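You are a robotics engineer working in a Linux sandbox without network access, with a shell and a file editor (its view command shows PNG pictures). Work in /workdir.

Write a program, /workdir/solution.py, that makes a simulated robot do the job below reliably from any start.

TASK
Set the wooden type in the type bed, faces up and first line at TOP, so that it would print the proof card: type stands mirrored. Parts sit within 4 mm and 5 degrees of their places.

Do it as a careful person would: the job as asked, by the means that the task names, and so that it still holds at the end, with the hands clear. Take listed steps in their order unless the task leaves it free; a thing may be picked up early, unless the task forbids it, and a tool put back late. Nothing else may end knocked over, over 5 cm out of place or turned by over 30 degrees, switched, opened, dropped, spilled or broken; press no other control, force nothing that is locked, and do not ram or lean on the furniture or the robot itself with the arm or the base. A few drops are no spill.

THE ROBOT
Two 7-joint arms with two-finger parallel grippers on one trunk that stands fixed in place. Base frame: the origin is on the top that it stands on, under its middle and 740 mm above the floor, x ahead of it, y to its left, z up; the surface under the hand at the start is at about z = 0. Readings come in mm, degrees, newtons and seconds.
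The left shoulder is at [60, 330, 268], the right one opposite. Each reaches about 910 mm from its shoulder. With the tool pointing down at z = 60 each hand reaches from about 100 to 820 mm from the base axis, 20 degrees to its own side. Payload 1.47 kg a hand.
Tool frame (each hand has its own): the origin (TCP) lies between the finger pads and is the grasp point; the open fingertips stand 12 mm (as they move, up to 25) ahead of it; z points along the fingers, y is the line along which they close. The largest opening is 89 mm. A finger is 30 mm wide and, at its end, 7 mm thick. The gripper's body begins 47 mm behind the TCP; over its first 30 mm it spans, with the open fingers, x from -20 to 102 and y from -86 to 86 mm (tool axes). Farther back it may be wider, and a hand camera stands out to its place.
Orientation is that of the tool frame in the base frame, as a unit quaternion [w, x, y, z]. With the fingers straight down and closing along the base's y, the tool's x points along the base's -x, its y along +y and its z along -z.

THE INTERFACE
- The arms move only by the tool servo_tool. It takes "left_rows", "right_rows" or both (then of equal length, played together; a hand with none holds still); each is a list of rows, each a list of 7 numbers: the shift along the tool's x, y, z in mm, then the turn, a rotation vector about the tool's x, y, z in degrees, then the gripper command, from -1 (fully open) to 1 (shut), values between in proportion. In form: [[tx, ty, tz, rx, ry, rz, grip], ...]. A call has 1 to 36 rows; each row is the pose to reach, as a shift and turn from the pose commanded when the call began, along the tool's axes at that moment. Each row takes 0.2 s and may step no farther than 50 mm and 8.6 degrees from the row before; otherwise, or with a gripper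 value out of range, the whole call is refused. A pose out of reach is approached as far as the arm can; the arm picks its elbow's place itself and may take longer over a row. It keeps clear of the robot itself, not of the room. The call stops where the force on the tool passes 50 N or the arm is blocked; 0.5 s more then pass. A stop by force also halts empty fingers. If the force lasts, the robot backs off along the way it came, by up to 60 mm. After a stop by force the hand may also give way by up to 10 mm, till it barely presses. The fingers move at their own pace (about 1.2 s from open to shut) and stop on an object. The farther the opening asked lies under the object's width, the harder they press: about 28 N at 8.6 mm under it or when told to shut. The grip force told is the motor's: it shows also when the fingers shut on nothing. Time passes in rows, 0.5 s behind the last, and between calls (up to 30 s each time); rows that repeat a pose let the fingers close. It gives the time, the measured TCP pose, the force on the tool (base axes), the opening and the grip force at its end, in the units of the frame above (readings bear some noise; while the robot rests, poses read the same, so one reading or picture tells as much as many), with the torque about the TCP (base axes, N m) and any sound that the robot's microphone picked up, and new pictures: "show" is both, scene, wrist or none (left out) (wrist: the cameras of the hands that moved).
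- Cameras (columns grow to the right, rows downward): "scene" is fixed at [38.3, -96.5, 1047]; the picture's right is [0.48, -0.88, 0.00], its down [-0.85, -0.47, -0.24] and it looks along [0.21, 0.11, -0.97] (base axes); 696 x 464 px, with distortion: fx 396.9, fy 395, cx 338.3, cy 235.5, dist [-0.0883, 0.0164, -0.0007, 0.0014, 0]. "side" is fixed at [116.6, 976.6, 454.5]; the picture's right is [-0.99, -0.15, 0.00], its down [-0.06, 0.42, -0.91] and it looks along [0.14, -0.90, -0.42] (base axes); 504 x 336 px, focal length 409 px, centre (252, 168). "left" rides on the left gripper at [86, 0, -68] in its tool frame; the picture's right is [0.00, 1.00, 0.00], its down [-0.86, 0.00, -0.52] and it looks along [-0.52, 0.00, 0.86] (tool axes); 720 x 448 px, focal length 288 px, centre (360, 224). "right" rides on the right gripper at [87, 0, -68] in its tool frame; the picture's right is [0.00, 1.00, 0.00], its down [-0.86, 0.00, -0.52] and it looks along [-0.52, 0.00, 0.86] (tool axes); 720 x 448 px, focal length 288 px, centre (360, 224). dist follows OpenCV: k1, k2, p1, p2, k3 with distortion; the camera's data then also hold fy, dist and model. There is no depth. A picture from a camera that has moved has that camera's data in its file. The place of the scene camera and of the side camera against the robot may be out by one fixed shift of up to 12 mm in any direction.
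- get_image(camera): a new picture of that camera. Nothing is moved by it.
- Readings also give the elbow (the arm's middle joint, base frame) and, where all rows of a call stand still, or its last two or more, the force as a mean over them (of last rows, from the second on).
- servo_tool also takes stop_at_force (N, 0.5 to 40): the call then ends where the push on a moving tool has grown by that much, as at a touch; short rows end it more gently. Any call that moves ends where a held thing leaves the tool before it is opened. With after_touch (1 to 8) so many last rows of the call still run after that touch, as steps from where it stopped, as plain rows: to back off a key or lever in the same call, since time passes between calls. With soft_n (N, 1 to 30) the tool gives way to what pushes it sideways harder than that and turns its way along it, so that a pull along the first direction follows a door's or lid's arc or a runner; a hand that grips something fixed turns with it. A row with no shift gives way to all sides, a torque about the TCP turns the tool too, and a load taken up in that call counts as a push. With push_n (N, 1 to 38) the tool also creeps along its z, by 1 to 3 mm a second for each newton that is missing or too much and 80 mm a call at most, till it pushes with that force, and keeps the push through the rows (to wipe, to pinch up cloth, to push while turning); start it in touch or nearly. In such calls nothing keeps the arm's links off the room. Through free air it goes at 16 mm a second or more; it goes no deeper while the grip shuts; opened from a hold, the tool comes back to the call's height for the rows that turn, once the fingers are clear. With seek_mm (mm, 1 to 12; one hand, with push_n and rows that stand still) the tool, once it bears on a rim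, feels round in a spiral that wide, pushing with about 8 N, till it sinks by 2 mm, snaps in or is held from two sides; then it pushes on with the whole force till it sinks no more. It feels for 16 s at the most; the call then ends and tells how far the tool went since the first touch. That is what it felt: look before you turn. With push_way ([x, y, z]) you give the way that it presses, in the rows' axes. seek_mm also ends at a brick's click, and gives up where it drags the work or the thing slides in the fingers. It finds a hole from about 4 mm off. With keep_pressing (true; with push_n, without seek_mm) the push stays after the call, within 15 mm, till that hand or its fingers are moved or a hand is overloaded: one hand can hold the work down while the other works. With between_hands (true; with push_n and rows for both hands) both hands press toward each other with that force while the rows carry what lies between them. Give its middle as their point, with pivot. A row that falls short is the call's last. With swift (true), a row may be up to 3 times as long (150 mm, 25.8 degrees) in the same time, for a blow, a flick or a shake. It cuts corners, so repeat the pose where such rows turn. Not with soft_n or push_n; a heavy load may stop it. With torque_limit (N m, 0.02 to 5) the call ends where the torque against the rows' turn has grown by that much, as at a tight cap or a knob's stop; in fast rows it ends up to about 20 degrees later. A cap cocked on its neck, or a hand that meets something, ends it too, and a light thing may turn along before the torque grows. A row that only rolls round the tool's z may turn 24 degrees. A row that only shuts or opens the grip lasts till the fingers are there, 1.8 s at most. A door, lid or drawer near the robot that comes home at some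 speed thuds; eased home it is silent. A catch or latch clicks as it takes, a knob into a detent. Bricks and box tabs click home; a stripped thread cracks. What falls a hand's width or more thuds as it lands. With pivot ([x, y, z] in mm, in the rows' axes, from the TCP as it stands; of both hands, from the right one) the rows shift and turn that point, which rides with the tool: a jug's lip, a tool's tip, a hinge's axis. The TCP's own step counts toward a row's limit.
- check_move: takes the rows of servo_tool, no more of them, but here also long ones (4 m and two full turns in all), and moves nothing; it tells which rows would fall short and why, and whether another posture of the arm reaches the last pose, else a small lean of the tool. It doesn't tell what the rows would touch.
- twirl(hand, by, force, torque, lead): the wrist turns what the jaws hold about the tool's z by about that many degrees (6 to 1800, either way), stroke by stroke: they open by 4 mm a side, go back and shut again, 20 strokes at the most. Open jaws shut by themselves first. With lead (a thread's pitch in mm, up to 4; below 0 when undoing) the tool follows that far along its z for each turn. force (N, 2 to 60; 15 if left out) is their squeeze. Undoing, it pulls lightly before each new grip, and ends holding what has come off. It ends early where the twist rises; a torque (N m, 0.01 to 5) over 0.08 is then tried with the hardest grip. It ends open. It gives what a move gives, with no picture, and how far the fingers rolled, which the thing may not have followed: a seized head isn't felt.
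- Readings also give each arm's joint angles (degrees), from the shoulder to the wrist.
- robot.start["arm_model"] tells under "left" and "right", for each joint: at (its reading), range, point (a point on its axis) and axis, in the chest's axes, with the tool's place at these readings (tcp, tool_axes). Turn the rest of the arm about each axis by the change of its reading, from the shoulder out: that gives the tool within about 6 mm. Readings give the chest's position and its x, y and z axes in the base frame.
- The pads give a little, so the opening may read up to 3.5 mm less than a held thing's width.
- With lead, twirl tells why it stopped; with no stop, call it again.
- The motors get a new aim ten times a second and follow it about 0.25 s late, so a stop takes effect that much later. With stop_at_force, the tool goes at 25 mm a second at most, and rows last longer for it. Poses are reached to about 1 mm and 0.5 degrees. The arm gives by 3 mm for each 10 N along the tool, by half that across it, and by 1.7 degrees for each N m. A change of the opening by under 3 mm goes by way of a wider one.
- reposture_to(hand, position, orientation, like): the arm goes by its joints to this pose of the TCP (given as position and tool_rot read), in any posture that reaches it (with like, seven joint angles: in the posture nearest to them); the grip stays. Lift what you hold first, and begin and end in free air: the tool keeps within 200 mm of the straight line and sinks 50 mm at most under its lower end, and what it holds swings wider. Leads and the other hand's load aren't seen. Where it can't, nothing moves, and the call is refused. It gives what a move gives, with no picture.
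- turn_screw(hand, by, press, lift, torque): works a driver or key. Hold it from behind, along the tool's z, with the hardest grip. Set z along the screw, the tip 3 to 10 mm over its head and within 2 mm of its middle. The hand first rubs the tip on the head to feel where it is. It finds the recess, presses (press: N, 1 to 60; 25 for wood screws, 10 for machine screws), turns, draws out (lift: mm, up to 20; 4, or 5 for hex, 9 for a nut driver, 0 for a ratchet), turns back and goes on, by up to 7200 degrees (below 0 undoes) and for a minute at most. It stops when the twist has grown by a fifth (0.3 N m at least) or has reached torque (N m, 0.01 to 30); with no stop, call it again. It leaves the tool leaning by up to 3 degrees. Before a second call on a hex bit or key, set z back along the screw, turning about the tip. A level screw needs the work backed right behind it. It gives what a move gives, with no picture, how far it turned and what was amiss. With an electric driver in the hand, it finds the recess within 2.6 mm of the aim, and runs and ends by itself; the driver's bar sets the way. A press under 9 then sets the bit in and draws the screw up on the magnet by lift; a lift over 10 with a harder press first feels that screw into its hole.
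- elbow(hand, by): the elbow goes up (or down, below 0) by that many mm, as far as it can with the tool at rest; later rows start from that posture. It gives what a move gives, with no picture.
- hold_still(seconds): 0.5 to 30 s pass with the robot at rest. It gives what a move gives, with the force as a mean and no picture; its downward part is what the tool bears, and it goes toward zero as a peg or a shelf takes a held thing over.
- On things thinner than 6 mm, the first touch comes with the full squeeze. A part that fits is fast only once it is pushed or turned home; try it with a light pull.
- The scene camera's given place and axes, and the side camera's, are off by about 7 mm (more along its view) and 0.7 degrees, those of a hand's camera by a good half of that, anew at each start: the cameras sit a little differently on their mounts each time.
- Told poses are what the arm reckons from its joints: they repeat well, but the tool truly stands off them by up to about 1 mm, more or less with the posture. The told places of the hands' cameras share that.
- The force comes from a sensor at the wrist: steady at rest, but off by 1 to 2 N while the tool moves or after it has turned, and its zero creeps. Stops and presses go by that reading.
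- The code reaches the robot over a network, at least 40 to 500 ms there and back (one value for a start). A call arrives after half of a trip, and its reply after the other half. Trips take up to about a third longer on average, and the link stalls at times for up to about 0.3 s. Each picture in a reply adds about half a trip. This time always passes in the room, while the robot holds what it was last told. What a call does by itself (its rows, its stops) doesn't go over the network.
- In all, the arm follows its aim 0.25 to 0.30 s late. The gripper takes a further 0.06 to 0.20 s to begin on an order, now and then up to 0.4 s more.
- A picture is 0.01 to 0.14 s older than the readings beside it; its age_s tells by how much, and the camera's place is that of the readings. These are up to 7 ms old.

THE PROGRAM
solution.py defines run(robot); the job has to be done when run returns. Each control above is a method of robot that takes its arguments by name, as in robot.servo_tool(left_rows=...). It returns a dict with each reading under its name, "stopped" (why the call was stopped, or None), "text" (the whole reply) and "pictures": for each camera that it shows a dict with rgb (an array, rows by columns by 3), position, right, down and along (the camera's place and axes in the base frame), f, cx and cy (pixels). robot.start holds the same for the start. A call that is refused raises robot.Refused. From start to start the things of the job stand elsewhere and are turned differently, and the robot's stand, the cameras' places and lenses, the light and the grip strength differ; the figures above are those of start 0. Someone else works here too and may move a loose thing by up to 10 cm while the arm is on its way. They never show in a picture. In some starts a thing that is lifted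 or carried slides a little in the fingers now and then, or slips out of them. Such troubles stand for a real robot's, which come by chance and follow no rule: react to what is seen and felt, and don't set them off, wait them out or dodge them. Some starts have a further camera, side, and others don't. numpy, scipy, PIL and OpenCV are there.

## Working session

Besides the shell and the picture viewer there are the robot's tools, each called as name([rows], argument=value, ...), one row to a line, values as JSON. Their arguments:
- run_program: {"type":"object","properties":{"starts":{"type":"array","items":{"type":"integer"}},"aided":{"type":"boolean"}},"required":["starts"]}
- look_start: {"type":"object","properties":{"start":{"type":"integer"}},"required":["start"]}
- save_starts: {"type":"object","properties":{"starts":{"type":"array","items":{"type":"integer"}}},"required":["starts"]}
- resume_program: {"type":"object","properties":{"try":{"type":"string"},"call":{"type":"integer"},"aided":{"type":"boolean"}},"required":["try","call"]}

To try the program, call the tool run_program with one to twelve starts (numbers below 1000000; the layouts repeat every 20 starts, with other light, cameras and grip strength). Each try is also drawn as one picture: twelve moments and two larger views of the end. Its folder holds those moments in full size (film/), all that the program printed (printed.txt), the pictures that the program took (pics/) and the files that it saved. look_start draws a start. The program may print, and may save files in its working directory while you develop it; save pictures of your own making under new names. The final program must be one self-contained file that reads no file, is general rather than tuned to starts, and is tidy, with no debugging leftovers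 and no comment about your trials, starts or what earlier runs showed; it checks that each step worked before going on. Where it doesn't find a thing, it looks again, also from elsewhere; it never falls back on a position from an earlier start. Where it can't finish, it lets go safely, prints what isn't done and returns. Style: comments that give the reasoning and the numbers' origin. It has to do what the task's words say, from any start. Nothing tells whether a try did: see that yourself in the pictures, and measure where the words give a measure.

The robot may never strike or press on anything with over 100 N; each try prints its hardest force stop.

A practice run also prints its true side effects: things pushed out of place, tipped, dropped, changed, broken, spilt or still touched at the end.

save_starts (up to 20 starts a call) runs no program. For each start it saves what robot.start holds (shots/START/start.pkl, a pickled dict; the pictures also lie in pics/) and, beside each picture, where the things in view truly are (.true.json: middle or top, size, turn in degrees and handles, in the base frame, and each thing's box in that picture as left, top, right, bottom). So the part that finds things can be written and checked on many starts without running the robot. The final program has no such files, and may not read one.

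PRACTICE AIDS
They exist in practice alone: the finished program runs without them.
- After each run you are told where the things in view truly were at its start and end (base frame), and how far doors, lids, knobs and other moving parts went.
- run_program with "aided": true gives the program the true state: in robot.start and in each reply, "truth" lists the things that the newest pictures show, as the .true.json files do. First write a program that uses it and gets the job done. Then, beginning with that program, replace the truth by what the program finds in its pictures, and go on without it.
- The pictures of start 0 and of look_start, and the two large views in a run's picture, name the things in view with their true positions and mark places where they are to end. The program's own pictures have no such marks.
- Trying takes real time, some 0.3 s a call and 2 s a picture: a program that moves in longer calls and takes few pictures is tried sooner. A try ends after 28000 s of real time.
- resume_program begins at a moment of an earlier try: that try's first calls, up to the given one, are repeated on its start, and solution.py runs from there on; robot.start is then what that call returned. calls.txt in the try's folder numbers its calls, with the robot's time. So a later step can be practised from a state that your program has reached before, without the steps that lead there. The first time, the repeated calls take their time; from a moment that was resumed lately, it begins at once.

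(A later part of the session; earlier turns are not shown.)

```bash
cd /workdir && cat src/2_vision.py
```

```text
# ------------------------------------------------------------------- seeing

# Mixes of red, green and blue that are zero on anything grey.  INK is also
# about zero on wood, and PINE on ink.  BROWN falls from the bed's frame to its
# steel floor, whether that shines or lies in shadow.
INK, PINE, WARM, BROWN, LIGHT = (1, -2, 1), (0, 1, -1), (1, 0, -1), (0.6, 0, -1), (1, 1, 1)


def sample(image, uv, outside=0.0):
    """Values of an image at fractional pixel places."""
    flat = np.nan_to_num(uv, nan=-9).clip(-9, 9999).astype(np.float32).reshape(-1, uv.shape[-2], 2)
    return cv2.remap(image, flat, None, cv2.INTER_LINEAR, borderValue=outside).reshape(uv.shape[:-1])


def grid(half_x, half_y, cell):
    """Points of a frame's plane z = 0 laid out as a picture, x right and y up."""
    nx, ny = round(half_x / cell), round(half_y / cell)
    x, y = np.meshgrid(np.arange(-nx, nx + 1.0), np.arange(ny, -ny - 1.0, -1))
    return np.stack([x, y, 0 * x], -1) * cell


class View:
    """A picture with its camera; mount is a correction in the camera's axes."""

    def __init__(self, picture, mount=Pose()):
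        axes = np.array([picture['right'], picture['down'], picture['along']], float).T
        self.told = Pose(Rotation.from_matrix(axes).as_matrix(), picture['position'])
        self.pose = self.told @ mount
        self.focal = np.array([picture['f'], picture.get('fy', picture['f'])])
        self.centre = np.array([picture['cx'], picture['cy']]) - 0.5
        self.dist = np.array(picture.get('dist', np.zeros(5)), float)
        self.raw = np.asarray(picture['rgb'])
        self.size = np.array(self.raw.shape[1::-1])
        self._mixes = {}

    @cached_property
    def rgb(self):
        """The picture without its colour cast: table, steel and robot are grey."""
        rgb = self.raw.astype(np.float32)
        few = cv2.blur(rgb, (5, 5))[::4, ::4].reshape(-1, 3)
        few = few[(few.min(1) > 40) & (few.max(1) < 245)]
        gain = np.ones(3, np.float32)
        for spread in (1.3, 1.12):
            grey = few[(few * gain).max(1) < spread * (few * gain).min(1)]
            if len(grey) > 100:
                gain = np.median(grey.mean(1, keepdims=True) / grey, axis=0)
        return cv2.GaussianBlur(rgb * gain, (0, 0), 0.7)

    def mix(self, weights):
        if weights not in self._mixes:
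            self._mixes[weights] = self.rgb @ np.float32(weights)
        return self._mixes[weights]

    def share(self, weights):
        """A mix relative to the brightness, damped where it is nearly black."""
        return self.mix(weights) / (self.mix(LIGHT) + 30)

    def pixels(self, local):
        """Where points given in the camera's axes show."""
        xy = local[..., :2] / np.maximum(local[..., 2:], 1e-3)
        if self.dist.any():
            k1, k2, p1, p2, k3 = self.dist
            x, y = xy[..., 0], xy[..., 1]
            r2 = np.minimum(x * x + y * y, 4)
            k = 1 + r2 * (k1 + r2 * (k2 + r2 * k3))
            xy = np.stack([x * k + 2 * p1 * x * y + p2 * (r2 + 2 * x * x),
                           y * k + 2 * p2 * x * y + p1 * (r2 + 2 * y * y)], -1)
        return xy * self.focal + self.centre

    def project(self, points):
        return self.pixels(self.pose.inv(points))

    def inside(self, uv, margin=3):
        return ((uv >= margin) & (uv <= self.size - 1 - margin)).all(-1)

    def rays(self, uv):
        xy = (np.asarray(uv, float).reshape(-1, 1, 2) - self.centre) / self.focal
        xy = cv2.undistortPoints(xy, np.eye(3), self.dist)[:, 0]
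        return np.c_[xy, np.ones(len(xy))] @ self.pose.R.T

    def on_level(self, uv, z):
        """The points at height z that these pixels show."""
        rays = self.rays(uv)
        return self.pose.p + rays * ((z - self.pose.p[2]) / np.minimum(rays[:, 2:], -1e-3))

    def grain(self, point):
        """The longer side of a pixel on a level face at this point."""
        way = point - self.pose.p
        return (way @ self.pose.R[:, 2]) / self.focal[0] * norm(way) / max(-way[2], 1)

    @cached_property
    def ink_spots(self):
        """Pixels of each red patch.  Ink has a share of 0.2 to 0.5, wood under 0.05."""
        count, labels, stats, _ = cv2.connectedComponentsWithStats((self.share(INK) > 0.13).astype(np.uint8))
        spots = []
        for k in range(1, count):
            left, top, width, height, area = stats[k]
            if 12 < area < 15000:
                rows, columns = np.nonzero(labels[top:top + height, left:left + width] == k)
                spots.append(np.c_[columns + left, rows + top])
        return spots


# Faces are compared on a patch that holds the widest one in any turn.
PATCH_HALF, PATCH_CELL, PATCH_TURNS = 30.0, 1.25, np.arange(0, 360, 5)
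PATCH = grid(PATCH_HALF, PATCH_HALF, PATCH_CELL)


def draw(polygons, shape, fine=4):
    """How much of each pixel the polygons cover; a polygon inside another is a hole."""
    canvas = np.zeros((shape[0] * fine, shape[1] * fine), np.uint8)
    cv2.fillPoly(canvas, [np.round(((p + 0.5) * fine - 0.5) * 16).astype(np.int32) for p in polygons], 255, shift=4)
    return cv2.resize(canvas, shape[::-1], interpolation=cv2.INTER_AREA).astype(np.float32) / 255


def draw_face(sort, pose):
    cells = [(pose(np.c_[r, 0 * r[:, 0]])[:, :2] * (1, -1) + PATCH_HALF) / PATCH_CELL for r in rings(sort)]
    return draw(cells, PATCH.shape[:2])


@cache
def ink_middle(sort):
    cover = draw_face(sort, Pose())
    return (PATCH * cover[..., None]).sum((0, 1)) / cover.sum()


@cache
def face_patterns(blur):
    """Every face in every turn about the middle of its ink, ready to be correlated."""
    patterns = []
    for sort, yaw in product(WIDTH, PATCH_TURNS):
        cover = draw_face(sort, Pose.flat(0, 0, yaw=yaw) @ Pose(p=-ink_middle(sort)))
        cover = cv2.GaussianBlur(cover, (0, 0), blur / PATCH_CELL).ravel()
        patterns.append(unit(cover - cover.mean()))
    return np.array(patterns).reshape(len(WIDTH), len(PATCH_TURNS), -1)


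def match_spot(view, spot, place, blur):
    """Correlate one red patch with all faces; place maps a face's plane into the room.

    Gives the scores by sort and turn, and the middle of the ink in that plane.
    """
    alone = np.zeros(view.raw.shape[:2], np.float32)
    alone[spot[:, 1], spot[:, 0]] = 1
    alone = cv2.dilate(alone, np.ones((5, 5))) * view.mix(INK).clip(0)
    patch = sample(alone, view.project(place(PATCH)))
    middle = (PATCH * patch[..., None]).sum((0, 1)) / (patch.sum() + 1e-6)
    patch = sample(alone, view.project(place(PATCH + middle)))
    patch = cv2.GaussianBlur(patch, (0, 0), 0.6).ravel()
    return face_patterns(blur) @ unit(patch - patch.mean()), middle


class Relief:
    """Points round a flat shape with upright walls, which lies left of its rings.

    Its colour ends at the foot of a wall that faces the eye, else at the top.
    """

    def __init__(self, outline, foot, top, spacing, corner, mix):
        points, tangents = [], []
        for ring in outline:
            for a, b in zip(ring, np.roll(ring, -1, 0)):
                free = max(norm(b - a) - 2 * corner, 0)
                count = int(free / spacing) + 1
                for along in (np.arange(count) + 0.5) / count * free - free / 2:
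                    points.append([*((a + b) / 2 + unit(b - a) * along), top])
                    tangents.append([*unit(b - a), 0])
        self.points, self.tangents = np.array(points), np.array(tangents)
        self.outward = np.cross(self.tangents, Z)
        self.drop, self.mix = top - foot, mix

    def edges(self, eye):
        facing = ((eye - self.points) * self.outward).sum(1) > 0
        return self.points - np.outer(facing, Z * self.drop), self.tangents, self.outward


class Body:
    """Points on the outline that a block's wooden body shows to the eye."""
    mix = PINE

    def __init__(self, sort):
        self.half = half_size(sort)

    def edges(self, eye):
        found = []
        for i, j, si, sj in product(range(3), range(3), (1, -1), (1, -1)):
            # Side i is seen and side j isn't.  The raised face hides the far edge of the top.
            if i != j and si * eye[i] > self.half[i] and sj * eye[j] <= self.half[j]:
                if i == 2 and si > 0 and sj * eye[j] < -0.4 * eye[2]:
                    continue
                a, b, along = np.eye(3)[[i, j, 3 - i - j]]
                found += [((si * a + sj * b + t * along) * self.half, along, si * a + sj * b)
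                          for t in np.linspace(-0.8, 0.8, 10)]
        return np.array(found).reshape(-1, 3, 3).transpose(1, 0, 2)


@cache
def face_relief(sort):
    return Relief(rings(sort), BODY / 2, BODY / 2 + RELIEF, 2.0, 1.5, INK)


def rectangle(x0, x1, y0, y1):
    return np.array([(x0, y0), (x1, y0), (x1, y1), (x0, y1)])


def slot_rings(lines):
    return [rectangle(-slot_length(line) / 2, slot_length(line) / 2, y - SLOT_WIDTH / 2, y + SLOT_WIDTH / 2)[::-1]
            for line, y in zip(lines, LINE_Y)]


def find_edges(view, shape, pose, hidden, reach):
    """Search across a shape's outline for where its colour falls fastest.

    pose is the shape's in the camera's axes and reach is in pixels.  Gives the
    shape's points, where they were found, the way searched and the count tried.
    """
    points, tangents, outward = shape.edges(pose.inv.p)
    uv = view.pixels(pose(points))
    keep = view.inside(uv, reach + 2)
    for box in hidden:
        keep &= ~box_hides(*box, view.pose.p, (view.pose @ pose)(points))
    points, tangents, outward, uv = points[keep], tangents[keep], outward[keep], uv[keep]
    if not len(points):
        return points, uv, uv, 0
    across = unit(view.pixels(pose(points + 0.1 * tangents)) - uv)[:, ::-1] * (1, -1)
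    across *= np.sign(((view.pixels(pose(points + 0.1 * outward)) - uv) * across).sum(1, keepdims=True))
    steps = np.arange(-reach - 1.5, reach + 1.6, 0.5)
    profile = sample(view.mix(shape.mix), uv[:, None] + steps[:, None] * across[:, None])
    fall = profile[:, :-4] - profile[:, 4:]
    k = fall[:, 1:-1].argmax(1) + 1
    before, peak, after = (fall[np.arange(len(k)), k + d] for d in (-1, 0, 1))
    offset = steps[k + 2] + 0.25 * (after - before) / np.maximum(2 * peak - before - after, 1e-6)
    good = (peak > 4) & (peak >= before) & (peak >= after)      # grain alone stays under 4 levels
    return points[good], (uv + offset[:, None] * across)[good], across[good], len(points)


def fit_edges(parts, poses, spread, reaches):
    """Fit numbers x, expected at 0 within spread, so that outlines meet edges.

    parts lists (view, shape, boxes that hide it) and poses(x) gives each shape's
    pose in its camera's axes.  Gives x and, for each part, the share of its
    outline that has an edge within a pixel.
    """
    spread = np.array(spread, float)
    x = np.zeros(len(spread))

    def misses(x, found):
        return [((part[0].pixels(pose(points)) - uv) * across).sum(1)
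                for part, pose, (points, uv, across, _) in zip(parts, poses(x), found)]

    for reach in reaches:
        found = [find_edges(view, shape, pose, hidden, reach) for (view, shape, hidden), pose in zip(parts, poses(x))]
        miss = np.concatenate(misses(x, found))
        slope = np.array([(np.concatenate(misses(x + d, found)) - miss) / 0.01 for d in 0.01 * np.eye(len(x))]).T
        step = 0 * x
        for scale in (reach, reach / 2, reach / 4, reach / 4):      # Cauchy weights shed false edges
            weighted = slope.T / (1 + ((miss + slope @ step) / scale) ** 2)
            step = -np.linalg.solve(weighted @ slope + np.diag(spread ** -2), weighted @ miss + x / spread ** 2)
        x += step
    return x, [(abs(m) < 1).sum() / max(f[3], 1) for m, f in zip(misses(x, found), found)]


def face_score(view, sort, pose):
    """Correlation of the picture's ink with this face at this pose, over the block's top."""
    top = BODY / 2 + RELIEF / 2
    w, d, _ = half_size(sort)
    corners = view.project(pose(np.c_[rectangle(-w, w, -d, d), np.full(4, top)]))
    if not view.inside(corners, 0).all():
        return 0.0
    low, high = np.floor(corners.min(0)).astype(int), np.ceil(corners.max(0)).astype(int) + 1
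    seen = view.mix(INK)[low[1]:high[1], low[0]:high[0]]
    covers = [draw([view.project(pose(np.c_[r, np.full(len(r), top + h)])) - low for r in rings(sort)], seen.shape)
              for h in (-RELIEF / 2, RELIEF / 2)]
    cover = cv2.GaussianBlur(np.maximum(0.6 * covers[0], covers[1]), (0, 0), 1.1)       # the walls are darker
    area = draw([corners - low], seen.shape) > 0.5
    if area.sum() < 20:
        return 0.0
    return float(unit(seen[area] - seen[area].mean()) @ unit(cover[area] - cover[area].mean()))


def fit_block(view, sort, pose, spread=(4, 4, 1e-3, 1e-3, 1e-3, 8), reaches=(3, 2, 1.5), hidden=()):
    """Refine a block's pose; spread says how free it is along and about its own axes."""
    local = view.pose.inv @ pose
    parts = [(view, face_relief(sort), ()), (view, Body(sort), hidden)]
    x, _ = fit_edges(parts, lambda x: [local @ Pose.step(x)] * 2, spread, reaches)
    pose = pose @ Pose.step(x)
    return Block(sort, pose, view.grain(pose.p), face_score(view, sort, pose))


def find_blocks(view, card, bed):
    """The blocks that stand face up in a picture, on the table or in a slot."""
    blocks = []
    for spot in view.ink_spots:
        if not view.inside(spot, 2).all():
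            continue
        ground = FLOOR_Z if over_bed(bed, view.on_level(spot.mean(0), FLOOR_Z + BODY)[0]) else 0.0
        points = view.on_level(spot, ground + BODY + RELIEF * 0.75)
        place = Pose(p=points.mean(0))
        grain = view.grain(place.p)
        if not 12 < norm(points - place.p).max() < 34 or grain > 4 or norm(place.p - bed.p) > 600:
            continue
        if card_distance(card, np.linspace(view.pose.p, place.p, 200)).min() < 0:
            continue
        scores, middle = match_spot(view, spot, place, int(np.clip(round(1.1 * grain), 1, 3)))
        tried = []
        while len(tried) < 3 and scores.max() > max([0.75] + [t[0] - 0.04 for t in tried]):
            i, j = np.unravel_index(scores.argmax(), scores.shape)
            sort, yaw = list(WIDTH)[i], PATCH_TURNS[j]
            pose = Pose.flat(*(place.p + middle)[:2], ground + BODY / 2, yaw) @ Pose(p=-ink_middle(sort))
            # Edges are only worth fitting where a stroke (8 mm) is several pixels wide.
            block = fit_block(view, sort, pose) if grain < 1.8 else Block(sort, pose, grain, scores[i, j])
            tried.append((scores[i, j], block))
            scores[i, abs(wrap(PATCH_TURNS - yaw)) < 40] = 0
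        best = max((block for _, block in tried), key=lambda b: b.score, default=None)
        # A half-hidden face can pass for another where it is only a dozen pixels high.
        if best and best.score > (0.88 if grain < 1.8 else 0.965):
            blocks.append(best)
    return blocks


def bed_box(bed):
    return (bed @ Pose(p=(0, (BED_HEAD + BED_FOOT) / 2, 0)),
            np.array([BED_HALF_WIDTH, (BED_HEAD - BED_FOOT) / 2, RIM_Z]))


def over_bed(bed, point, margin=0.0):
    return box_distance(*bed_box(bed), point * (1, 1, 0)) < margin


def find_bed(view, lines, around, reach, turns):
    """The bed's pose within reach of a guess, to about 2 mm, or None.

    It is the brown frame with three grey slots; the white word marks its TOP.
    """
    cell, half = 2.5, 160.0
    uv = view.project(around(grid(reach + half, reach + half, cell) + Z * RIM_Z))
    brown = sample(view.share(WARM).clip(0, 0.12), uv, 0.04)
    outline = [rectangle(-BED_HALF_WIDTH, BED_HALF_WIDTH, BED_FOOT, BED_HEAD)] + slot_rings(lines)
    side = 2 * round(half / cell) + 1
    found = []
    for yaw in turns:
        pattern = draw([(r @ turn(2, yaw)[:2, :2].T * (1, -1) + half) / cell for r in outline], (side, side))
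        _, score, _, (column, row) = cv2.minMaxLoc(cv2.matchTemplate(brown, pattern, cv2.TM_CCOEFF_NORMED))
        pose = around @ Pose.flat(column * cell - reach, reach - row * cell, yaw=yaw)
        head, foot = (sample(view.rgb[..., 2], view.project(pose(grid(24, 5, 2) + (0, y, RIM_Z)))).mean()
                      for y in (BED_HEAD - 15, BED_FOOT + 11))
        if head > 1.15 * foot:
            found.append((score, pose))
    score, pose = max(found, key=lambda f: f[0], default=(0, None))
    return pose if score > 0.55 else None


def bed_relief(lines):
    return Relief(slot_rings(lines), FLOOR_Z, RIM_Z, 4.0, 7.0, BROWN)


class BedOutline(Relief):
    """The outer edges of the bed's top, where its walls and the plate under them are out of sight."""

    def __init__(self):
        super().__init__([rectangle(-BED_HALF_WIDTH, BED_HALF_WIDTH, BED_FOOT, BED_HEAD)], RIM_Z, RIM_Z, 4, 5, BROWN)

    def edges(self, eye):
        away = ((eye - self.points) * self.outward).sum(1) < -10
        return self.points[away], self.tangents[away], self.outward[away]


def card_distance(card, points):
    """Distance from the wedge that the card and its stand fill (too small beside its corners)."""
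    x, y, z = np.moveaxis(card.inv(points), -1, 0)
    slope = np.radians(CARD_SLOPE)
    profile = np.maximum.reduce([z * np.cos(slope) - y * np.sin(slope), y - CARD_DEPTH, z - CARD_HEIGHT, -y])
    side = abs(x) - CARD_HALF_WIDTH
    return np.hypot(profile.clip(0), side.clip(0)) + np.minimum(np.maximum(profile, side), 0)


def card_face(card):
    return card @ Pose(turn(0, CARD_SLOPE))


def on_plane(plane, eye, rays):
    """Where rays meet a frame's plane z = 0, in that frame."""
    eye, rays = plane.inv(eye), rays @ plane.R
    return eye - rays * (eye[2] / np.minimum(rays[:, 2:], -1e-3))


def printed_spots(view):
    """Red patches on pale paper, as against those on wood."""
    warm, light = view.share(WARM), view.mix(LIGHT)
    spots = []
    for spot in view.ink_spots:
        mask = np.zeros(light.shape, np.uint8)
        mask[spot[:, 1], spot[:, 0]] = 1
        ring = cv2.dilate(mask, np.ones((7, 7))) > cv2.dilate(mask, np.ones((3, 3)))
        if np.median(warm[ring]) < 0.1 and np.median(light[ring]) > 1.5 * np.median(light[mask > 0]):
            spots.append(spot)
    return spots


def read_card(view):
    """The card's pose and its three lines, or None unless all of them can be read."""
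    spots = printed_spots(view)
    if len(spots) < 3:
        return None
    pixels = np.vstack(spots)
    rays = view.rays(pixels[::len(pixels) // 700 + 1])

    def on_lines(yaw, distance):
        """How well the ink keeps to the three lines if the card stands so."""
        card = Pose.flat(0, 0, yaw=yaw) @ Pose(p=Y * distance)
        up = on_plane(card_face(card), view.pose.p, rays)[:, 1:2]
        return np.clip((16 * PROOF_SCALE + 2 - abs(up - PROOF_LINES).min(1)) / 5, -1, 1).sum(), yaw, distance, card

    # The card faces the robot from somewhere within its reach.
    _, yaw, distance, _ = max(on_lines(a, d) for a, d in product(range(-150, -29, 4), range(200, 800, 6)))
    *_, card = max(on_lines(yaw + a, distance + d) for a, d in product(np.arange(-4, 4.1, 0.5), range(-20, 21)))
    face = card_face(card)
    letters = [[], [], []]
    for spot in view.ink_spots:
        points = on_plane(face, view.pose.p, view.rays(spot))
        middle = (points.min(0) + points.max(0)) / 2
        line = abs(middle[1] - PROOF_LINES).argmin()
        if abs(middle[1] - PROOF_LINES[line]) < 10 and 30 < np.ptp(points[:, 1]) < 50:
            # Print is the mirror image of type, so the patch is taken from right to left.
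            scores, _ = match_spot(view, spot, lambda p: face(middle + p * (-PROOF_SCALE, PROOF_SCALE, 0)), 1)
            if scores[:, 0].max() > 0.8:
                letters[line].append((middle[0], list(WIDTH)[scores[:, 0].argmax()]))
    # The lines are centred and closely set, so every letter implies the same
    # middle of the card, unless one is hidden or misread.
    middles = []
    for line in letters:
        line.sort()
        widths = np.array([WIDTH[sort] for _, sort in line]) * PROOF_SCALE
        middles += list([x for x, _ in line] - (widths.cumsum() - widths / 2 - widths.sum() / 2))
    if not all(letters) or np.ptp(middles) > 9:
        return None
    return card @ Pose(p=X * np.mean(middles)), tuple(''.join(sort for _, sort in line) for line in letters)
```

```bash
cd /workdir && cat src/3_arm.py src/debug.py
```

```text
# ---------------------------------------------------------------- the robot

# robot.start['arm_model'] with all joints turned to zero: each joint's offset
# from the one before.  They turn about z and y by turns.  The left arm is the
# right one mirrored, so its z joints read with the other sign.
SHOULDER = np.array([60.0, -330.0, 268.0])
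JOINT_OFFSETS = np.array([(0, 0, 0), (0, 0, 0), (0, 0, 0), (52.5, 0, 293), (-77.5, 0, 342.5), (0, 0, 0), (-76, 0, 97)])
TOOL_LENGTH = 150.0
# The joints' ranges less a reserve: near an end the arm swings its elbow out by itself.
JOINT_RANGES = np.array([(-163, 163), (-108, 110), (-163, 163), (35, 177), (-163, 163), (8, 168), (-163, 163)])
FULL_OPENING = 89.0
FINGER_HALF_WIDTH = 15.0


def beads(*capsules):
    """Balls (x, y, z, radius) strung along capsules given as (from, to, radius)."""
    return np.array([(*p, r) for a, b, r in capsules
                     for p in np.linspace(a, b, int(np.ceil(norm(np.subtract(b, a)) / r)) + 1)], float)


# The right arm's links in their joints' frames, and the camera mast between
# the arms, from their silhouettes in the fixed cameras.
LINKS = {
    0: beads(((0, 0, -250), (0, 0, 0), 51), ((0, 0, -268), (0, 0, -268), 64), ((-60, 0, -232), (-85, 0, -232), 26)),
    2: beads(((0, 72, 0), (0, 72, 125), 49), ((0, 0, 120), (0, 0, 230), 48)),
    4: beads(((0, 20, 0), (0, -75, 0), 47), ((-77, -70, 85), (-77, -70, 85), 46), ((-77, 0, 85), (-77, 0, 185), 45)),
    5: beads(((0, -40, -115), (0, -72, -80), 32), ((0, -72, -50), (0, -68, 0), 30)),
    6: beads(((0, -55, 0), (0, 22, 0), 39), ((-38, 10, 0), (-38, 10, 0), 40), ((-76, 0, 0), (-76, 0, 90), 39)),
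}
MAST = beads(((0, 0, 10), (0, 0, 70), 45), ((-85, 0, 102), (48, 0, 102), 24), ((-15, 0, 110), (-150, 0, 740), 26))


def tip_ahead(opening):
    """How far the fingertips stand ahead of the TCP, by touching the table at these openings."""
    return np.interp(opening, (0, 18, 36, 49, 67, 89), (24.3, 25.0, 24.5, 23.1, 19.4, 12.3))


@cache
def hand_balls(opening):
    """Balls that fill the hand, in the tool's frame."""
    tip = tip_ahead(opening)
    parts = [((0, -25, -72), (0, 25, -72), 24), ((0, -20, -100), (0, 20, -100), 32), ((0, -8, -130), (0, 8, -130), 38),
             ((55, 0, -103), (55, 0, -103), 12), ((86, 0, -82), (86, 0, -82), 22)]
    for side in (1, -1):
        for thickness, back in ((7, 3.5), (7, 10), (12, 21), (13, 32)):
            x, y = FINGER_HALF_WIDTH - thickness / 2, side * (opening + thickness) / 2
            parts.append(((-x, y, tip - back), (x, y, tip - back), thickness / 2))
        parts.append(((0, side * (opening / 2 + 10), tip - 48), (0, side * (opening / 2 + 25), -60), 16))
    return beads(*parts)


def carry(balls, R, p):
    """Balls moved by one frame or by a stack of frames."""
    centres = balls[:, :3] @ np.swapaxes(R, -1, -2) + p[..., None, :]
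    return np.concatenate([centres, np.broadcast_to(balls[:, 3:], centres.shape[:-1] + (1,))], -1)


def ball_gap(a, b):
    a, b = a[..., :, None, :], b[..., None, :, :]
    return (norm(a[..., :3] - b[..., :3]) - a[..., 3] - b[..., 3]).min()


def pointing_down(yaw, pitch=0.0):
    """The tool's axes with its camera toward yaw; a pitch above 0 lowers the camera's side."""
    return turn(2, yaw) @ turn(0, 180) @ turn(1, -pitch)


def between(a, b, mm, degrees=8.0):
    """Poses on the straight way from a (left out) to b, in steps of at most this size."""
    distance, angle = a.gap(b)
    count = int(max(distance / mm, angle / degrees)) + 1
    rotvec = to_rotvec(a.R.T @ b.R)
    return [Pose(a.R @ from_rotvec(rotvec * t), a.p + (b.p - a.p) * t) for t in np.arange(1, count + 1) / count]


class Arm:
    """One arm: its geometry, and its moves in terms of poses in the base frame."""

    def __init__(self, robot, name, readings):
        self.robot, self.name, self.readings = robot, name, readings
        self.side = 1 if name == 'left' else -1
        self.shoulder = SHOULDER * (1, -self.side, 1)
        self.signs = np.array([-self.side, 1] * 3 + [-self.side])
        self.links = {k: balls * (1, -self.side, 1, 1) for k, balls in LINKS.items()}
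        self.aim = self.tool            # rows count from the commanded pose, which isn't told
        self.opening = FULL_OPENING
        self.mount = None               # how the camera really sits, once that is measured
        self.held = None                # the block in the fingers, with its pose in the tool's frame

    @property
    def tool(self):
        w, *xyz = self.readings[self.name + '_tool_rot']
        return Pose(Rotation.from_quat([*xyz, w]).as_matrix(), self.readings[self.name + '_position'])

    @property
    def width(self):
        return self.readings[self.name + '_width']

    @property
    def joints(self):
        return self.readings[self.name + '_joint angles'] * self.signs

    def link_balls(self, joints):
        R, p = np.eye(3), self.shoulder
        balls = {0: carry(self.links[0], R, p)}
        for k, offset in enumerate(JOINT_OFFSETS, 1):
            p = p + R @ offset
            R = R @ turn(2 if k % 2 else 1, joints[..., k - 1])
            if k in self.links:
                balls[k] = carry(self.links[k], R, p)
        return balls

    def balls(self):
        """The whole arm as it stands."""
        tool = self.tool
        return np.vstack([*self.link_balls(self.joints).values(), carry(hand_balls(round(self.width)), tool.R, tool.p)])

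    def postures(self, tools):
        """For each tool pose the joint angles with the elbow on top; NaN where it is out of reach.

        The last joint's angle fixes the wrist, and all else follows in closed
        form; the angle that leaves the elbow's axis level is taken.
        """
        q7 = np.arange(-180, 180, 3.0)
        R6 = np.array([t.R for t in tools])[:, None] @ turn(2, 180 - q7)
        wrist = np.array([t.p for t in tools])[:, None] - self.shoulder - R6 @ (JOINT_OFFSETS[6] + Z * TOOL_LENGTH)
        upper, fore = JOINT_OFFSETS[3:5]
        straight = np.arctan2(upper[0], upper[2]) - np.arctan2(fore[0], fore[2])
        with np.errstate(invalid='ignore'):
            q4 = straight + np.arccos((norm(wrist) ** 2 - upper @ upper - fore @ fore) / (2 * norm(upper) * norm(fore)))
            in_forearm = upper @ turn(1, np.degrees(q4)) + fore
            in_hand = np.einsum('...ij,...i->...j', R6, wrist)
            q5 = np.arcsin(-in_hand[..., 1] / in_forearm[..., 0])
        q6 = (np.arctan2(in_forearm[..., 0] * np.cos(q5), in_forearm[..., 2])
              - np.arctan2(in_hand[..., 0], in_hand[..., 2]))
        R3 = R6 @ turn(1, -np.degrees(q6)) @ turn(2, -np.degrees(q5)) @ turn(1, -np.degrees(q4))
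        # With the elbow's axis level, joint 3 is at zero and joints 1 and 2 can be read off the upper arm.
        q1 = np.arctan2(-R3[..., 0, 1], R3[..., 1, 1])
        q2 = np.arctan2(-R3[..., 2, 0], R3[..., 2, 2])
        joints = wrap(np.degrees(np.stack([q1, q2, 0 * q1, q4, q5, q6, 0 * q1 + np.radians(q7)], -1)))
        elbow_under = (np.cross(wrist, R3[..., 1])[..., 2] < 0) | np.isnan(q5)
        swing = np.where(elbow_under, 9, abs(R3[..., 2, 1]) + 0.02 * abs(q5))
        best = joints[np.arange(len(tools)), swing.argmin(1)]
        return np.where(swing.min(1, keepdims=True) < 0.15, best, np.nan)

    def to_polar(self, tool):
        """A pose as seen from the arm's column: reach, bearing, height, twist and lean (two numbers).

        Moving evenly in these numbers goes round the column and never turns the wrist past its end.
        """
        way = tool.p - self.shoulder
        bearing = heading(way)
        R = turn(2, -bearing) @ tool.R
        lean = unit(np.cross(-Z, R[:, 2])) * np.degrees(np.arccos(min(-R[2, 2], 1)))
        twist = heading(from_rotvec(-lean) @ R[:, 0])
        q7 = np.nan_to_num(self.postures([tool])[0, 6])
        return np.array([norm(way[:2]), bearing, tool.p[2], wrap(twist + q7) - q7, *lean[:2]])

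    def from_polar(self, reach, bearing, height, twist=0.0, lean_x=0.0, lean_y=0.0):
        R = turn(2, bearing)
        return Pose(R @ from_rotvec([lean_x, lean_y, 0]) @ pointing_down(twist),
                    self.shoulder * (1, 1, 0) + R @ (reach, 0, height))

    def polar_path(self, corners):
        """Poses through polar corners, well under a row's 50 mm and 8.6 degrees apart."""
        path = []
        for a, b in zip(corners, corners[1:]):
            d = b - a
            mm = norm(np.array([d[0], np.radians(d[1]) * max(a[0], b[0]), d[2]]))
            lean = np.radians(max(norm(a[4:]), norm(b[4:])))
            degrees = np.hypot(abs(d[1] + d[3]) + abs(d[1]) * lean, norm(d[4:]) * (1 + lean))
            if mm > 0.5 or degrees > 0.5:
                count = int(max(mm / 36, degrees / 7.8)) + 1
                path += [self.from_polar(*(a + d * k / count)) for k in range(1, count + 1)]
                path.append(path[-1])       # the arm lags by a row and would cut the corner
        return path or [self.from_polar(*corners[-1])]

    def _rows(self, path):
        grip = float(np.clip(1 - 2 * self.opening / FULL_OPENING, -1, 1))
        return [[*step.p.tolist(), *to_rotvec(step.R).tolist(), grip] for step in (self.aim.inv @ t for t in path)]

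    def _note(self, reply, aim):
        self.readings.update(reply)
        distance, angle = self.tool.gap(aim)
        arrived = not reply['stopped'] and distance < 6 and angle < 3
        self.aim = aim if arrived else self.tool
        return arrived

    def follow(self, path, **limits):
        """Run through tool poses; False if the arm was stopped or fell short."""
        while path:
            # A call has 36 rows, and past half a turn a rotation vector is ambiguous.
            count = next((k for k, t in enumerate(path[:36]) if self.aim.gap(t)[1] > 170), 36)
            part, path = path[:count], path[count:]
            reply = self.robot.servo_tool(**{self.name + '_rows': self._rows(part)}, **limits)
            if not self._note(reply, part[-1]):
                return False
        return True

    def can_follow(self, path):
        """Whether the robot itself finds the path in reach and clear of its own body."""
        every = int(np.ceil(len(path) / 36))
        reply = self.robot.check_move(**{self.name + '_rows': self._rows(path[::-1][::every][::-1])})
        return 'fall short' not in reply['text']

    def go(self, tool, mm=25.0, degrees=8.0, **limits):
        return self.follow(between(self.aim, tool, mm, degrees) + [tool], **limits)

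    def set_opening(self, opening):
        """Move the fingers; they take 0.2 s for 15 mm, and up to 0.6 s to begin."""
        self.opening = opening
        self.follow([self.aim] * 4)

    def raise_elbow(self):
        """Undo what the posture has drifted; only for use well above the table."""
        wanted = self.postures([self.aim])[0]
        if abs(wanted - self.joints).max() > 15:
            *xyz, w = Rotation.from_matrix(self.aim.R).as_quat().tolist()
            try:
                self._note(self.robot.reposture_to(hand=self.name, position=self.aim.p.tolist(), orientation=[w, *xyz],
                                                   like=(wanted * self.signs).tolist()), self.aim)
            except self.robot.Refused:
                pass        # the present posture still serves, and every path is checked beforehand

    def picture(self):
        return View(self.robot.get_image(camera=self.name)['pictures'][self.name], self.mount or Pose())




# ======================= development harness (not part of the final program)
import pickle as _pk, time as _tm, traceback as _tb
np.set_printoptions(suppress=True, precision=1, linewidth=200)
_run = run
_LOG = []
_F = open('trace.txt', 'w')
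def _p(*a):
    print(*a, file=_F, flush=True)
class _Spy:
    def __init__(s, r):
        s._r = r; s.start = r.start; s.Refused = r.Refused; s.n = 0; s.last = r.start
    def __getattr__(s, name):
        def f(**kw):
            try: r = getattr(s._r, name)(**kw)
            except s.Refused as e:
                _p('   REFUSED', name, e); raise
            s.n += 1
            if name == 'get_image':
                c = kw['camera']; pic = dict(r['pictures'][c]); pic['png'] = cv2.imencode('.jpg', pic.pop('rgb')[..., ::-1], [cv2.IMWRITE_JPEG_QUALITY, 95, cv2.IMWRITE_JPEG_SAMPLING_FACTOR, cv2.IMWRITE_JPEG_SAMPLING_FACTOR_444])[1]
                J = _J[0]; P = lambda p: p and (p.R, p.p)
                _LOG.append(dict(n=s.n, cam=c, pic=pic, truth=r.get('truth'), state={k: v for k, v in s.last.items() if k not in ('pictures', 'arm_model', 'text', 'truth')},
                                 mounts={a.name: P(a.mount) for a in J.arms}, held={a.name: a.held and (a.held.sort, P(a.held.pose)) for a in J.arms},
                                 bed=P(J.room.bed), card=P(J.room.card), blocks=[(b.sort, P(b.pose), b.grain) for b in J.room.blocks]))
                _p(f'   #{s.n} pic {c}')
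            elif name == 'check_move':
                if 'fall short' in r['text']: _p(f'   #{s.n} CHECK', r['text'][:400])
            else:
                s.last = r
                h = kw.get('hand') or ('left' if 'left_rows' in kw else 'right')
                _p(f"   #{s.n} {name[:5]} {h[0]} n={len(kw.get(h + '_rows', []))} t={r['clock']} {r[h + '_position']} F={r[h + '_contact_force']} w={r[h + '_width']}/{r[h + '_grasp_force']} q={np.round(r[h + '_joint angles']).astype(int).tolist()}",
                   ('STOP ' + r['stopped'][:130]) if r['stopped'] else '', [('SOUND', k, v) for k, v in r.items() if 'sound' in k or 'heard' in k] or '')
            return r
        return f
_J = []
def _d(o):
    if isinstance(o, Arm): return o.name
    if isinstance(o, Pose): return f'{o.p}@{o.yaw:.1f}'
    if isinstance(o, Place): return f'{o.sort}/L{o.line}/{o.push}'
    if isinstance(o, Block): return f'{o.sort}{_d(o.pose)}' + ('' if o.face_up else f'up{o.pose.R[2]}') + f'g{o.grain:.1f}s{o.score:.2f}'
    if isinstance(o, Grip): return f'Grip({o.arm.name} {_d(o.block)} tool {_d(o.tool)} z{o.tool.R[:, 2]} open {o.opening} -> {_d(o.place) if o.place else o.up})'
    if isinstance(o, (list, tuple)): return '(' + ', '.join(map(_d, o)) + ')'
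    if isinstance(o, View): return 'view'
    if isinstance(o, float): return f'{o:.2f}'
    return str(o)
def _wrap(cls, name, after=None):
    f = getattr(cls, name, None)
    if not f: return
    def g(self, *a, **k):
        t = _tm.process_time(); h0 = a and isinstance(a[0], Arm) and a[0].held
        r = f(self, *a, **k)
        _p(f'{name}{_d(a)} = {_d(r)} [{_tm.process_time() - t:.1f}s]', after(self, a, r, h0) if after else '')
        return r
    setattr(cls, name, g)
_six = lambda p: np.array2string(np.r_[p.p, to_rotvec(p.R)], precision=2)
for _n in ('choose', 'take', 'set_block', 'put_down', 'search', 'park', 'examine', 'recover', 'put_in', 'proofread', 'check_card', 'line_up', 'look_at'): _wrap(Compositor, _n)
_wrap(Compositor, 'calibrate', lambda s, a, r, h: f'mount {_six(a[0].mount)} bed {_d(s.room.bed)}')
_wrap(Compositor, 'survey', lambda s, a, r, h: f'card mid {_d(s.room.card @ Pose(p=Y * 81.5))} missing {s.missing()} {_d(s.room.blocks)}')
_wrap(Compositor, 'sight_bed', lambda s, a, r, h: f'd {_six(s.room.bed.inv @ r)}')
_wrap(Compositor, 'sight_held', lambda s, a, r, h: f'{h.sort} d {_six(h.pose.inv @ a[0].held.pose)} s {a[0].held.score:.3f}')
_wrap(Compositor, 'observe_bed', lambda s, a, r, h: 'FORME ' + ' '.join(f'{p.sort}{s.offset(s.block_at(p), p)[0][:2]}' for L in s.places for p in L if s.block_at(p)))
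_wrap(Room, 'observe')
_init = Compositor.__init__
def _i(self, r):
    _J.append(self); _init(self, r)
Compositor.__init__ = _i
def run(robot):
    t = _tm.time()
    try: _run(_Spy(robot))
    finally:
        _pk.dump(_LOG, open('log.pkl', 'wb')); J = _J[0]
        print(f'real {_tm.time() - t:.0f} s; BED', J.room.bed and (round(float(J.room.bed.p[0]), 1), round(float(J.room.bed.p[1]), 1), round(float(J.room.bed.yaw), 2)))
```

```bash
cd /workdir && sed -n 1,330p src/4_job.py
```

```text
# ------------------------------------------------------------------ the job

TIP_HEIGHT = 10.0       # of the fingertips over a block's foot: 2 mm clear of the rim when it is home
HOVER = 42.0            # over a grip: the block then shows ahead of the fingertips
CARRY_Z = 37.0          # of a carried block's foot: 8 mm over the type in the bed
PARK = (300.0, 78.0, 290.0)     # reach, bearing to the arm's own side, height: out of the scene camera's way
HAND_CAMERA = np.array([86.0, 0.0, -68.0])


class Unfinished(Exception):
    """The job can't be taken further."""


class Place:
    """Where one letter belongs.  It is pushed along the line toward push (-1, 1, or 0 for the last one)."""

    def __init__(self, sort, line, x, push):
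        self.sort, self.line, self.push = sort, line, push
        self.pose = Pose.flat(x, LINE_Y[line], FLOOR_Z + BODY / 2)


def lay_out(line, text):
    """A line's places from left to right.  Type stands mirrored, so the text runs from right to left.

    Blocks are packed toward both ends, which leaves all of the spare room to
    the last one.  That is the widest, so that the fingers fit between its neighbours.
    """
    sorts = text[::-1]
    widths = np.array([WIDTH[sort] for sort in sorts])
    push = np.sign(np.arange(len(sorts)) - widths.argmax())
    middles = widths.cumsum() - widths / 2 - widths.sum() / 2 + push * SLOT_SPARE / 2
    return [Place(sort, line, x, int(way)) for sort, x, way in zip(sorts, middles, push)]


class Grip:
    """A way to take a block: the pads on the two sides across one of its axes.

    tip is the fingers' height over the block's lowest point, shift their
    offset along the pads, and play their distance from it while open.
    """

    def __init__(self, arm, block, axis, flip, pitch=0.0, tip=TIP_HEIGHT, shift=0.0, play=6.0):
        self.arm, self.block = arm, block
        middle, half = block.box
        self.width = 2 * half[axis]
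        self.opening = self.width + 2 * play
        y = flip * middle.R[:, axis]
        x = unit(np.cross(Z, y))
        z = np.cross(x, y)
        R = np.c_[x, y, z] @ turn(1, -pitch)
        depth = abs(z @ middle.R) @ half - tip - FINGER_HALF_WIDTH * abs(np.sin(np.radians(pitch)))
        self.tool = Pose(R, middle.p + z * depth + x * shift - R[:, 2] * tip_ahead(self.width))
        self.hover = self.tool.shifted(Z * HOVER)
        self.held = Block(block.sort, self.tool.inv @ block.pose)
        self.place = None       # where it is to be set, or
        self.up = None          # the block's own direction that is to point up on the table


class Room:
    """What is known of the things on the table, and what an arm may do among them."""

    def __init__(self, arms):
        self.arms = arms
        self.card = self.bed = None
        self.blocks = []

    def slack(self, arm, tools, opening, held=None, ignore=None):
        """The least room that the arm has to spare at these poses; below 0 it is too close."""
        R, p = np.array([t.R for t in tools]), np.array([t.p for t in tools])
        balls = hand_balls(round(opening))
        if held:
            corners = np.array(list(product((-1, 0, 1), (-1, 0, 1), (-1, 1)))) * (held.box[1] - 4)
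            balls = np.vstack([balls, np.c_[held.box[0](corners), np.full(len(corners), 4)]])
        hand = carry(balls, R, p)
        # The fingertips are known to a millimetre, the hand's bulkier parts to a few.
        reach = hand[..., 3] + np.where(balls[:, 3] < 8, 0.8, 4)
        boxes = [block.box for block in self.blocks if block is not ignore and norm(block.pose.p - p).min() < 200]
        if self.bed:
            boxes.append(bed_box(self.bed))
        gaps = [(hand[..., 2] - reach).min()] + [(box_distance(*box, hand[..., :3]) - reach).min() for box in boxes]
        if min(gaps) < -5:
            return min(gaps)
        joints = arm.postures(tools)
        if not ((joints > JOINT_RANGES[:, 0]) & (joints < JOINT_RANGES[:, 1])).all():
            return -99.0
        if len(tools) > 1 and abs(np.diff(joints[:, 6])).max() > 180:
            return -99.0
        links = arm.link_balls(joints)
        outer = np.concatenate([hand, links[6], links[5]], 1)
        whole = np.concatenate([outer, links[4]], 1)
        other = next(a for a in self.arms if a is not arm)
        gaps += [ball_gap(outer, links[0]) - 10, ball_gap(outer, links[2]) - 10, ball_gap(whole, MAST) - 10,
                 ball_gap(whole[:, whole[0, :, 3] > 6], other.balls()) - 20]
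        if self.card:
            gaps.append((card_distance(self.card, whole[..., :3]) - whole[..., 3]).min() - 8)
        return min(gaps)

    def route(self, arm, start, goal, opening, held=None, allow=0.0):
        """A clear path between two poses, as low and direct as may be, or None."""
        a, b = arm.to_polar(start), arm.to_polar(goal)
        # An arm that already stands too close to something may still leave.
        allow = min(allow, max(self.slack(arm, [start], opening, held), -30) - 1)
        for rise, swerve in product((0, 45, 120, 270), (False, True)):
            over_a, over_b = a.copy(), b.copy()
            over_a[2] = over_b[2] = max(a[2], b[2], min(a[2], b[2]) + rise)
            out_a, out_b = over_a.copy(), over_b.copy()
            if swerve:      # turn in the open ring between the robot's own body and the card
                for corner in (out_a, out_b):
                    corner[0] = np.clip(corner[0], 280, 380)
                    corner[1] = arm.side * max(arm.side * corner[1], -55)
            path = arm.polar_path([a, over_a, out_a, out_b, over_b, b])
            if self.slack(arm, path, opening, held) >= allow:
                return path
        return None

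    def hidden(self, view, point, but=None):
        """Whether the robot, the card or a block stands between the camera and a point."""
        sight = np.linspace(point, view.pose.p + 45 * unit(point - view.pose.p), 120)
        if ball_gap(np.c_[sight, np.zeros(len(sight))], np.vstack([MAST] + [arm.balls() for arm in self.arms])) < 10:
            return True
        boxes = [block.box for block in self.blocks if block is not but]
        boxes += [(arm.tool @ arm.held.pose, arm.held.half + 10) for arm in self.arms if arm.held]
        return card_distance(self.card, sight).min() < 10 or any(box_hides(*b, view.pose.p, point) for b in boxes)

    def observe(self, view):
        """Bring the list of blocks up to date with a picture, and give those that it showed."""
        held = [arm.tool(arm.held.pose.p) for arm in self.arms if arm.held]
        seen = [block for block in find_blocks(view, self.card, self.bed)
                if all(norm(view.project(p) - view.project(block.pose.p)) > 45 for p in held)]
        for new in seen:
            rivals = [old for old in self.blocks if old not in seen
                      and norm((old.pose.p - new.pose.p)[:2]) < 10 + 5 * max(old.grain, new.grain)]
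            if all(new.grain < max(1.3 * old.grain, 1.0) for old in rivals):
                self.blocks = [block for block in self.blocks if block not in rivals] + [new]
        for old in [block for block in self.blocks if block not in seen]:
            uv = view.project(old.pose.p + Z * 6 + grid(5, 5, 2.5))
            if view.inside(uv).all() and view.grain(old.pose.p) < max(1.5, old.grain):
                bare = np.median(sample(view.share(WARM), uv)) < 0.04
                if bare and not self.hidden(view, old.pose.p + Z * BODY / 2, old):
                    self.blocks.remove(old)
        return seen


class Compositor:
    def __init__(self, robot):
        self.robot = robot
        readings = dict(robot.start)
        self.arms = [Arm(robot, name, readings) for name in ('left', 'right')]
        self.room = Room(self.arms)
        self.lines, self.places = (), []
        self.scene_mount = Pose()
        self.active = None          # the arm that is out over the table
        self.failed = []            # grips that the robot couldn't make

    # ---- getting about

    def travel(self, arm, goal, then=(), allow=0.0):
        """Take an arm to a pose by a clear way, if it can also go on through the poses in then."""
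        if self.active not in (None, arm):
            self.park(self.active)
        opening = max(arm.width, arm.opening)
        path = self.room.route(arm, arm.aim, goal, opening, arm.held, allow)
        if not path or not arm.can_follow(path + list(then)):
            return False
        self.active = arm
        return arm.follow(path)

    def park(self, arm):
        reach, bearing, height = PARK
        goal = arm.from_polar(reach, arm.side * bearing, height)
        self.active = arm
        if not self.travel(arm, goal):
            # Above the card nothing but the robot is in the way, and it keeps clear of itself.
            here = arm.to_polar(arm.aim)
            up = np.array([np.clip(here[0], 250, 600), here[1], max(here[2], 330), *here[3:]])
            arm.follow(arm.polar_path([here, up, arm.to_polar(goal)]))
        if not arm.held and arm.opening < FULL_OPENING:
            arm.set_opening(FULL_OPENING)
        arm.raise_elbow()
        self.active = None

    def clear_the_view(self):
        """Park both arms before anything is known, passing over the tallest thing, the card."""
        for arm in sorted(self.arms, key=lambda a: -a.side * a.aim.p[1]):
            arm.go(arm.aim.shifted(Z * max(CARD_HEIGHT + 80 - arm.aim.p[2], 0)))
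            self.park(arm)

    def scene_view(self):
        return View(self.robot.get_image(camera='scene')['pictures']['scene'], self.scene_mount)

    def look_down(self, arm, point, height, yaw=None):
        """A picture from straight over a point, or None.  The camera is built in at 31 degrees."""
        R = pointing_down(heading(point - arm.shoulder) if yaw is None else yaw, 20)
        tool = Pose(R, point * (1, 1, 0) + Z * height - R @ HAND_CAMERA)
        return arm.picture() if self.travel(arm, tool) else None

    def sweep(self, arm, stations):
        """Pictures from over points given as reach and bearing toward the arm's own side."""
        for reach, bearing in stations:
            view = self.look_down(arm, arm.from_polar(reach, arm.side * bearing, 0).p, 320)
            if view:
                yield view

    # ---- finding out

    def read_proof(self, scene):
        def views():
            yield scene
            # A hand camera behind the fingers, tipped up to look ahead.
            for y, arm in product((40, -90, 170), self.arms):
                if self.travel(arm, Pose(pointing_down(180 + 10 * arm.side, -30), (320, arm.side * y, 290))):
                    yield arm.picture()

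        found = next(filter(None, map(read_card, views())), None)
        if not found:
            raise Unfinished("the proof card can't be read")
        self.room.card, self.lines = found
        self.places = [lay_out(line, text) for line, text in enumerate(self.lines)]
        print('The proof reads:', ' / '.join(self.lines).replace('*', '(heart)'))

    def locate_bed(self, scene):
        def views():
            yield scene
            for arm in self.arms:
                yield from self.sweep(arm, [(420, -45), (350, -10)])

        everywhere = (Pose.flat(350, 0), 400, range(0, 360, 4))
        self.room.bed = next(filter(None, (find_bed(view, self.lines, *everywhere) for view in views())), None)
        if not self.room.bed:
            raise Unfinished("the type bed can't be found")

    def calibrate(self, arm):
        """Measure the bed's place and the camera's mount together, from opposite sides of the bed."""
        bed, relief = self.room.bed, bed_relief(self.lines)
        parts = []
        for yaw, height in product((-90 * arm.side, 90 * arm.side, 135 * arm.side, 180), (190,)):
            view = self.look_down(arm, bed.p + turn(2, bed.yaw + 90 + yaw) @ X * 30, height, bed.yaw + 90 + yaw)
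            found = view and find_bed(view, self.lines, bed, 45, np.r_[-8:9:2, 172:189:2])
            if found:
                bed = found
                parts.append((view, relief, self.finger_boxes(arm)))
            if len(parts) == 2:
                break
        else:
            raise Unfinished(f"the {arm.name} hand's camera doesn't find the type bed")
        # The mount is out by about 4 mm and 0.4 degrees.
        x, shares = fit_edges(parts, lambda x: [(view.told @ Pose.step(x)).inv @ bed @ Pose.flat(x[6], x[7], 0, x[8])
                                                for view, *_ in parts],
                              (4, 4, 4, 0.4, 0.4, 0.4, 10, 10, 3), (24, 16, 8, 4, 3, 2))
        arm.mount = Pose.step(x)
        self.room.bed = bed @ Pose.flat(x[6], x[7], 0, x[8])
        return shares

    def survey(self):
        self.clear_the_view()
        scene = self.scene_view()
        self.read_proof(scene)
        by_scene = self.active is None
        self.locate_bed(scene)
        rough = self.room.bed
        for arm in sorted(self.arms, key=lambda a: a is not self.active):
            views = list(self.sweep(arm, [(260, 70), (430, 5), (270, -55)]))
            self.calibrate(arm)
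            if by_scene:
                # The scene camera is out by up to 20 mm on the table; the bed shows by how much.
                error, by_scene = self.room.bed.p - rough.p, False
                self.scene_mount = Pose(p=error @ scene.told.R)
                self.room.card = self.room.card.shifted(error)
            for view in views:
                view.pose = view.told @ arm.mount
                self.room.observe(view)
        scene.pose = scene.told @ self.scene_mount
        self.room.observe(scene)

    def finger_boxes(self, arm):
        return [(arm.tool @ Pose(p=(0, side * (arm.width / 2 + 10), tip_ahead(arm.width) - 48)), np.array([17, 12, 50]))
                for side in (1, -1)]

    def sight_bed(self, arm, view):
        """The bed's pose as this arm reckons here: its told pose is out by up to 1 mm, with the posture."""
        hidden = self.finger_boxes(arm) + [(block.pose, block.half + 2.5) for block in self.room.blocks]
        if arm.held:
            hidden.append((arm.tool @ arm.held.pose, arm.held.half + 3))
        local = view.pose.inv @ self.room.bed
        parts = [(view, bed_relief(self.lines), hidden), (view, BedOutline(), hidden)]
        x, shares = fit_edges(parts, lambda x: [local @ Pose.step(x)] * 2, (1.5, 1.5, 0.7, 0.1, 0.1, 0.4), (6, 4, 2, 2))
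        self.shares = shares
        return self.room.bed @ Pose.step(x)

    def observe_bed(self, arm, view):
        """Note the type as it stands against the bed's own edges; gives the bed's pose as sight_bed does."""
        bed = self.sight_bed(arm, view)
        reckoned = view.pose
        view.pose = self.room.bed @ bed.inv @ reckoned
        self.room.observe(view)
        view.pose = reckoned
        return bed

    def sight_held(self, arm, view):
        """Measure how the block sits in the fingers; False if it isn't recognised there.

        The pads leave it free to slide along them and to turn about their normal.
        """
        held = arm.held
        spread = (3, 0.5, 2, 0.3, 3, 0.4)
        best = fit_block(view, held.sort, arm.tool @ held.pose, spread, (6, 3, 2, 1.5))
        if best.score < 0.93:
            best = max([best] + [fit_block(view, held.sort, arm.tool @ held.pose @ Pose.step([x, 0, z, 0, pitch, 0]),
                                           np.multiply(spread, (2, 1, 2, 1, 3, 1)), (8, 6, 3, 2, 1.5))
                                 for x, z, pitch in product((-9, 0, 9), (0, -6), (-15, 0, 15))], key=lambda b: b.score)
        if best.score > 0.85:
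            arm.held = Block(held.sort, arm.tool.inv @ best.pose, best.grain, best.score)
        return best.score > 0.85

    def missing(self):
        wanted = list(''.join(self.lines))
        for block in self.room.blocks:
            if block.sort in wanted:
                wanted.remove(block.sort)
        return wanted

    def search(self):
        """Look for missing blocks: with the scene camera, then with each hand all over its side."""
        count = len(self.missing())
        if self.active:
            self.park(self.active)
        self.room.observe(self.scene_view())
        stations = [(200, 130), (200, 65), (430, 50), (560, 5), (380, 5), (200, 0), (400, -40), (230, -70)]
        for arm in self.arms:
            if len(self.missing()) < count:
```

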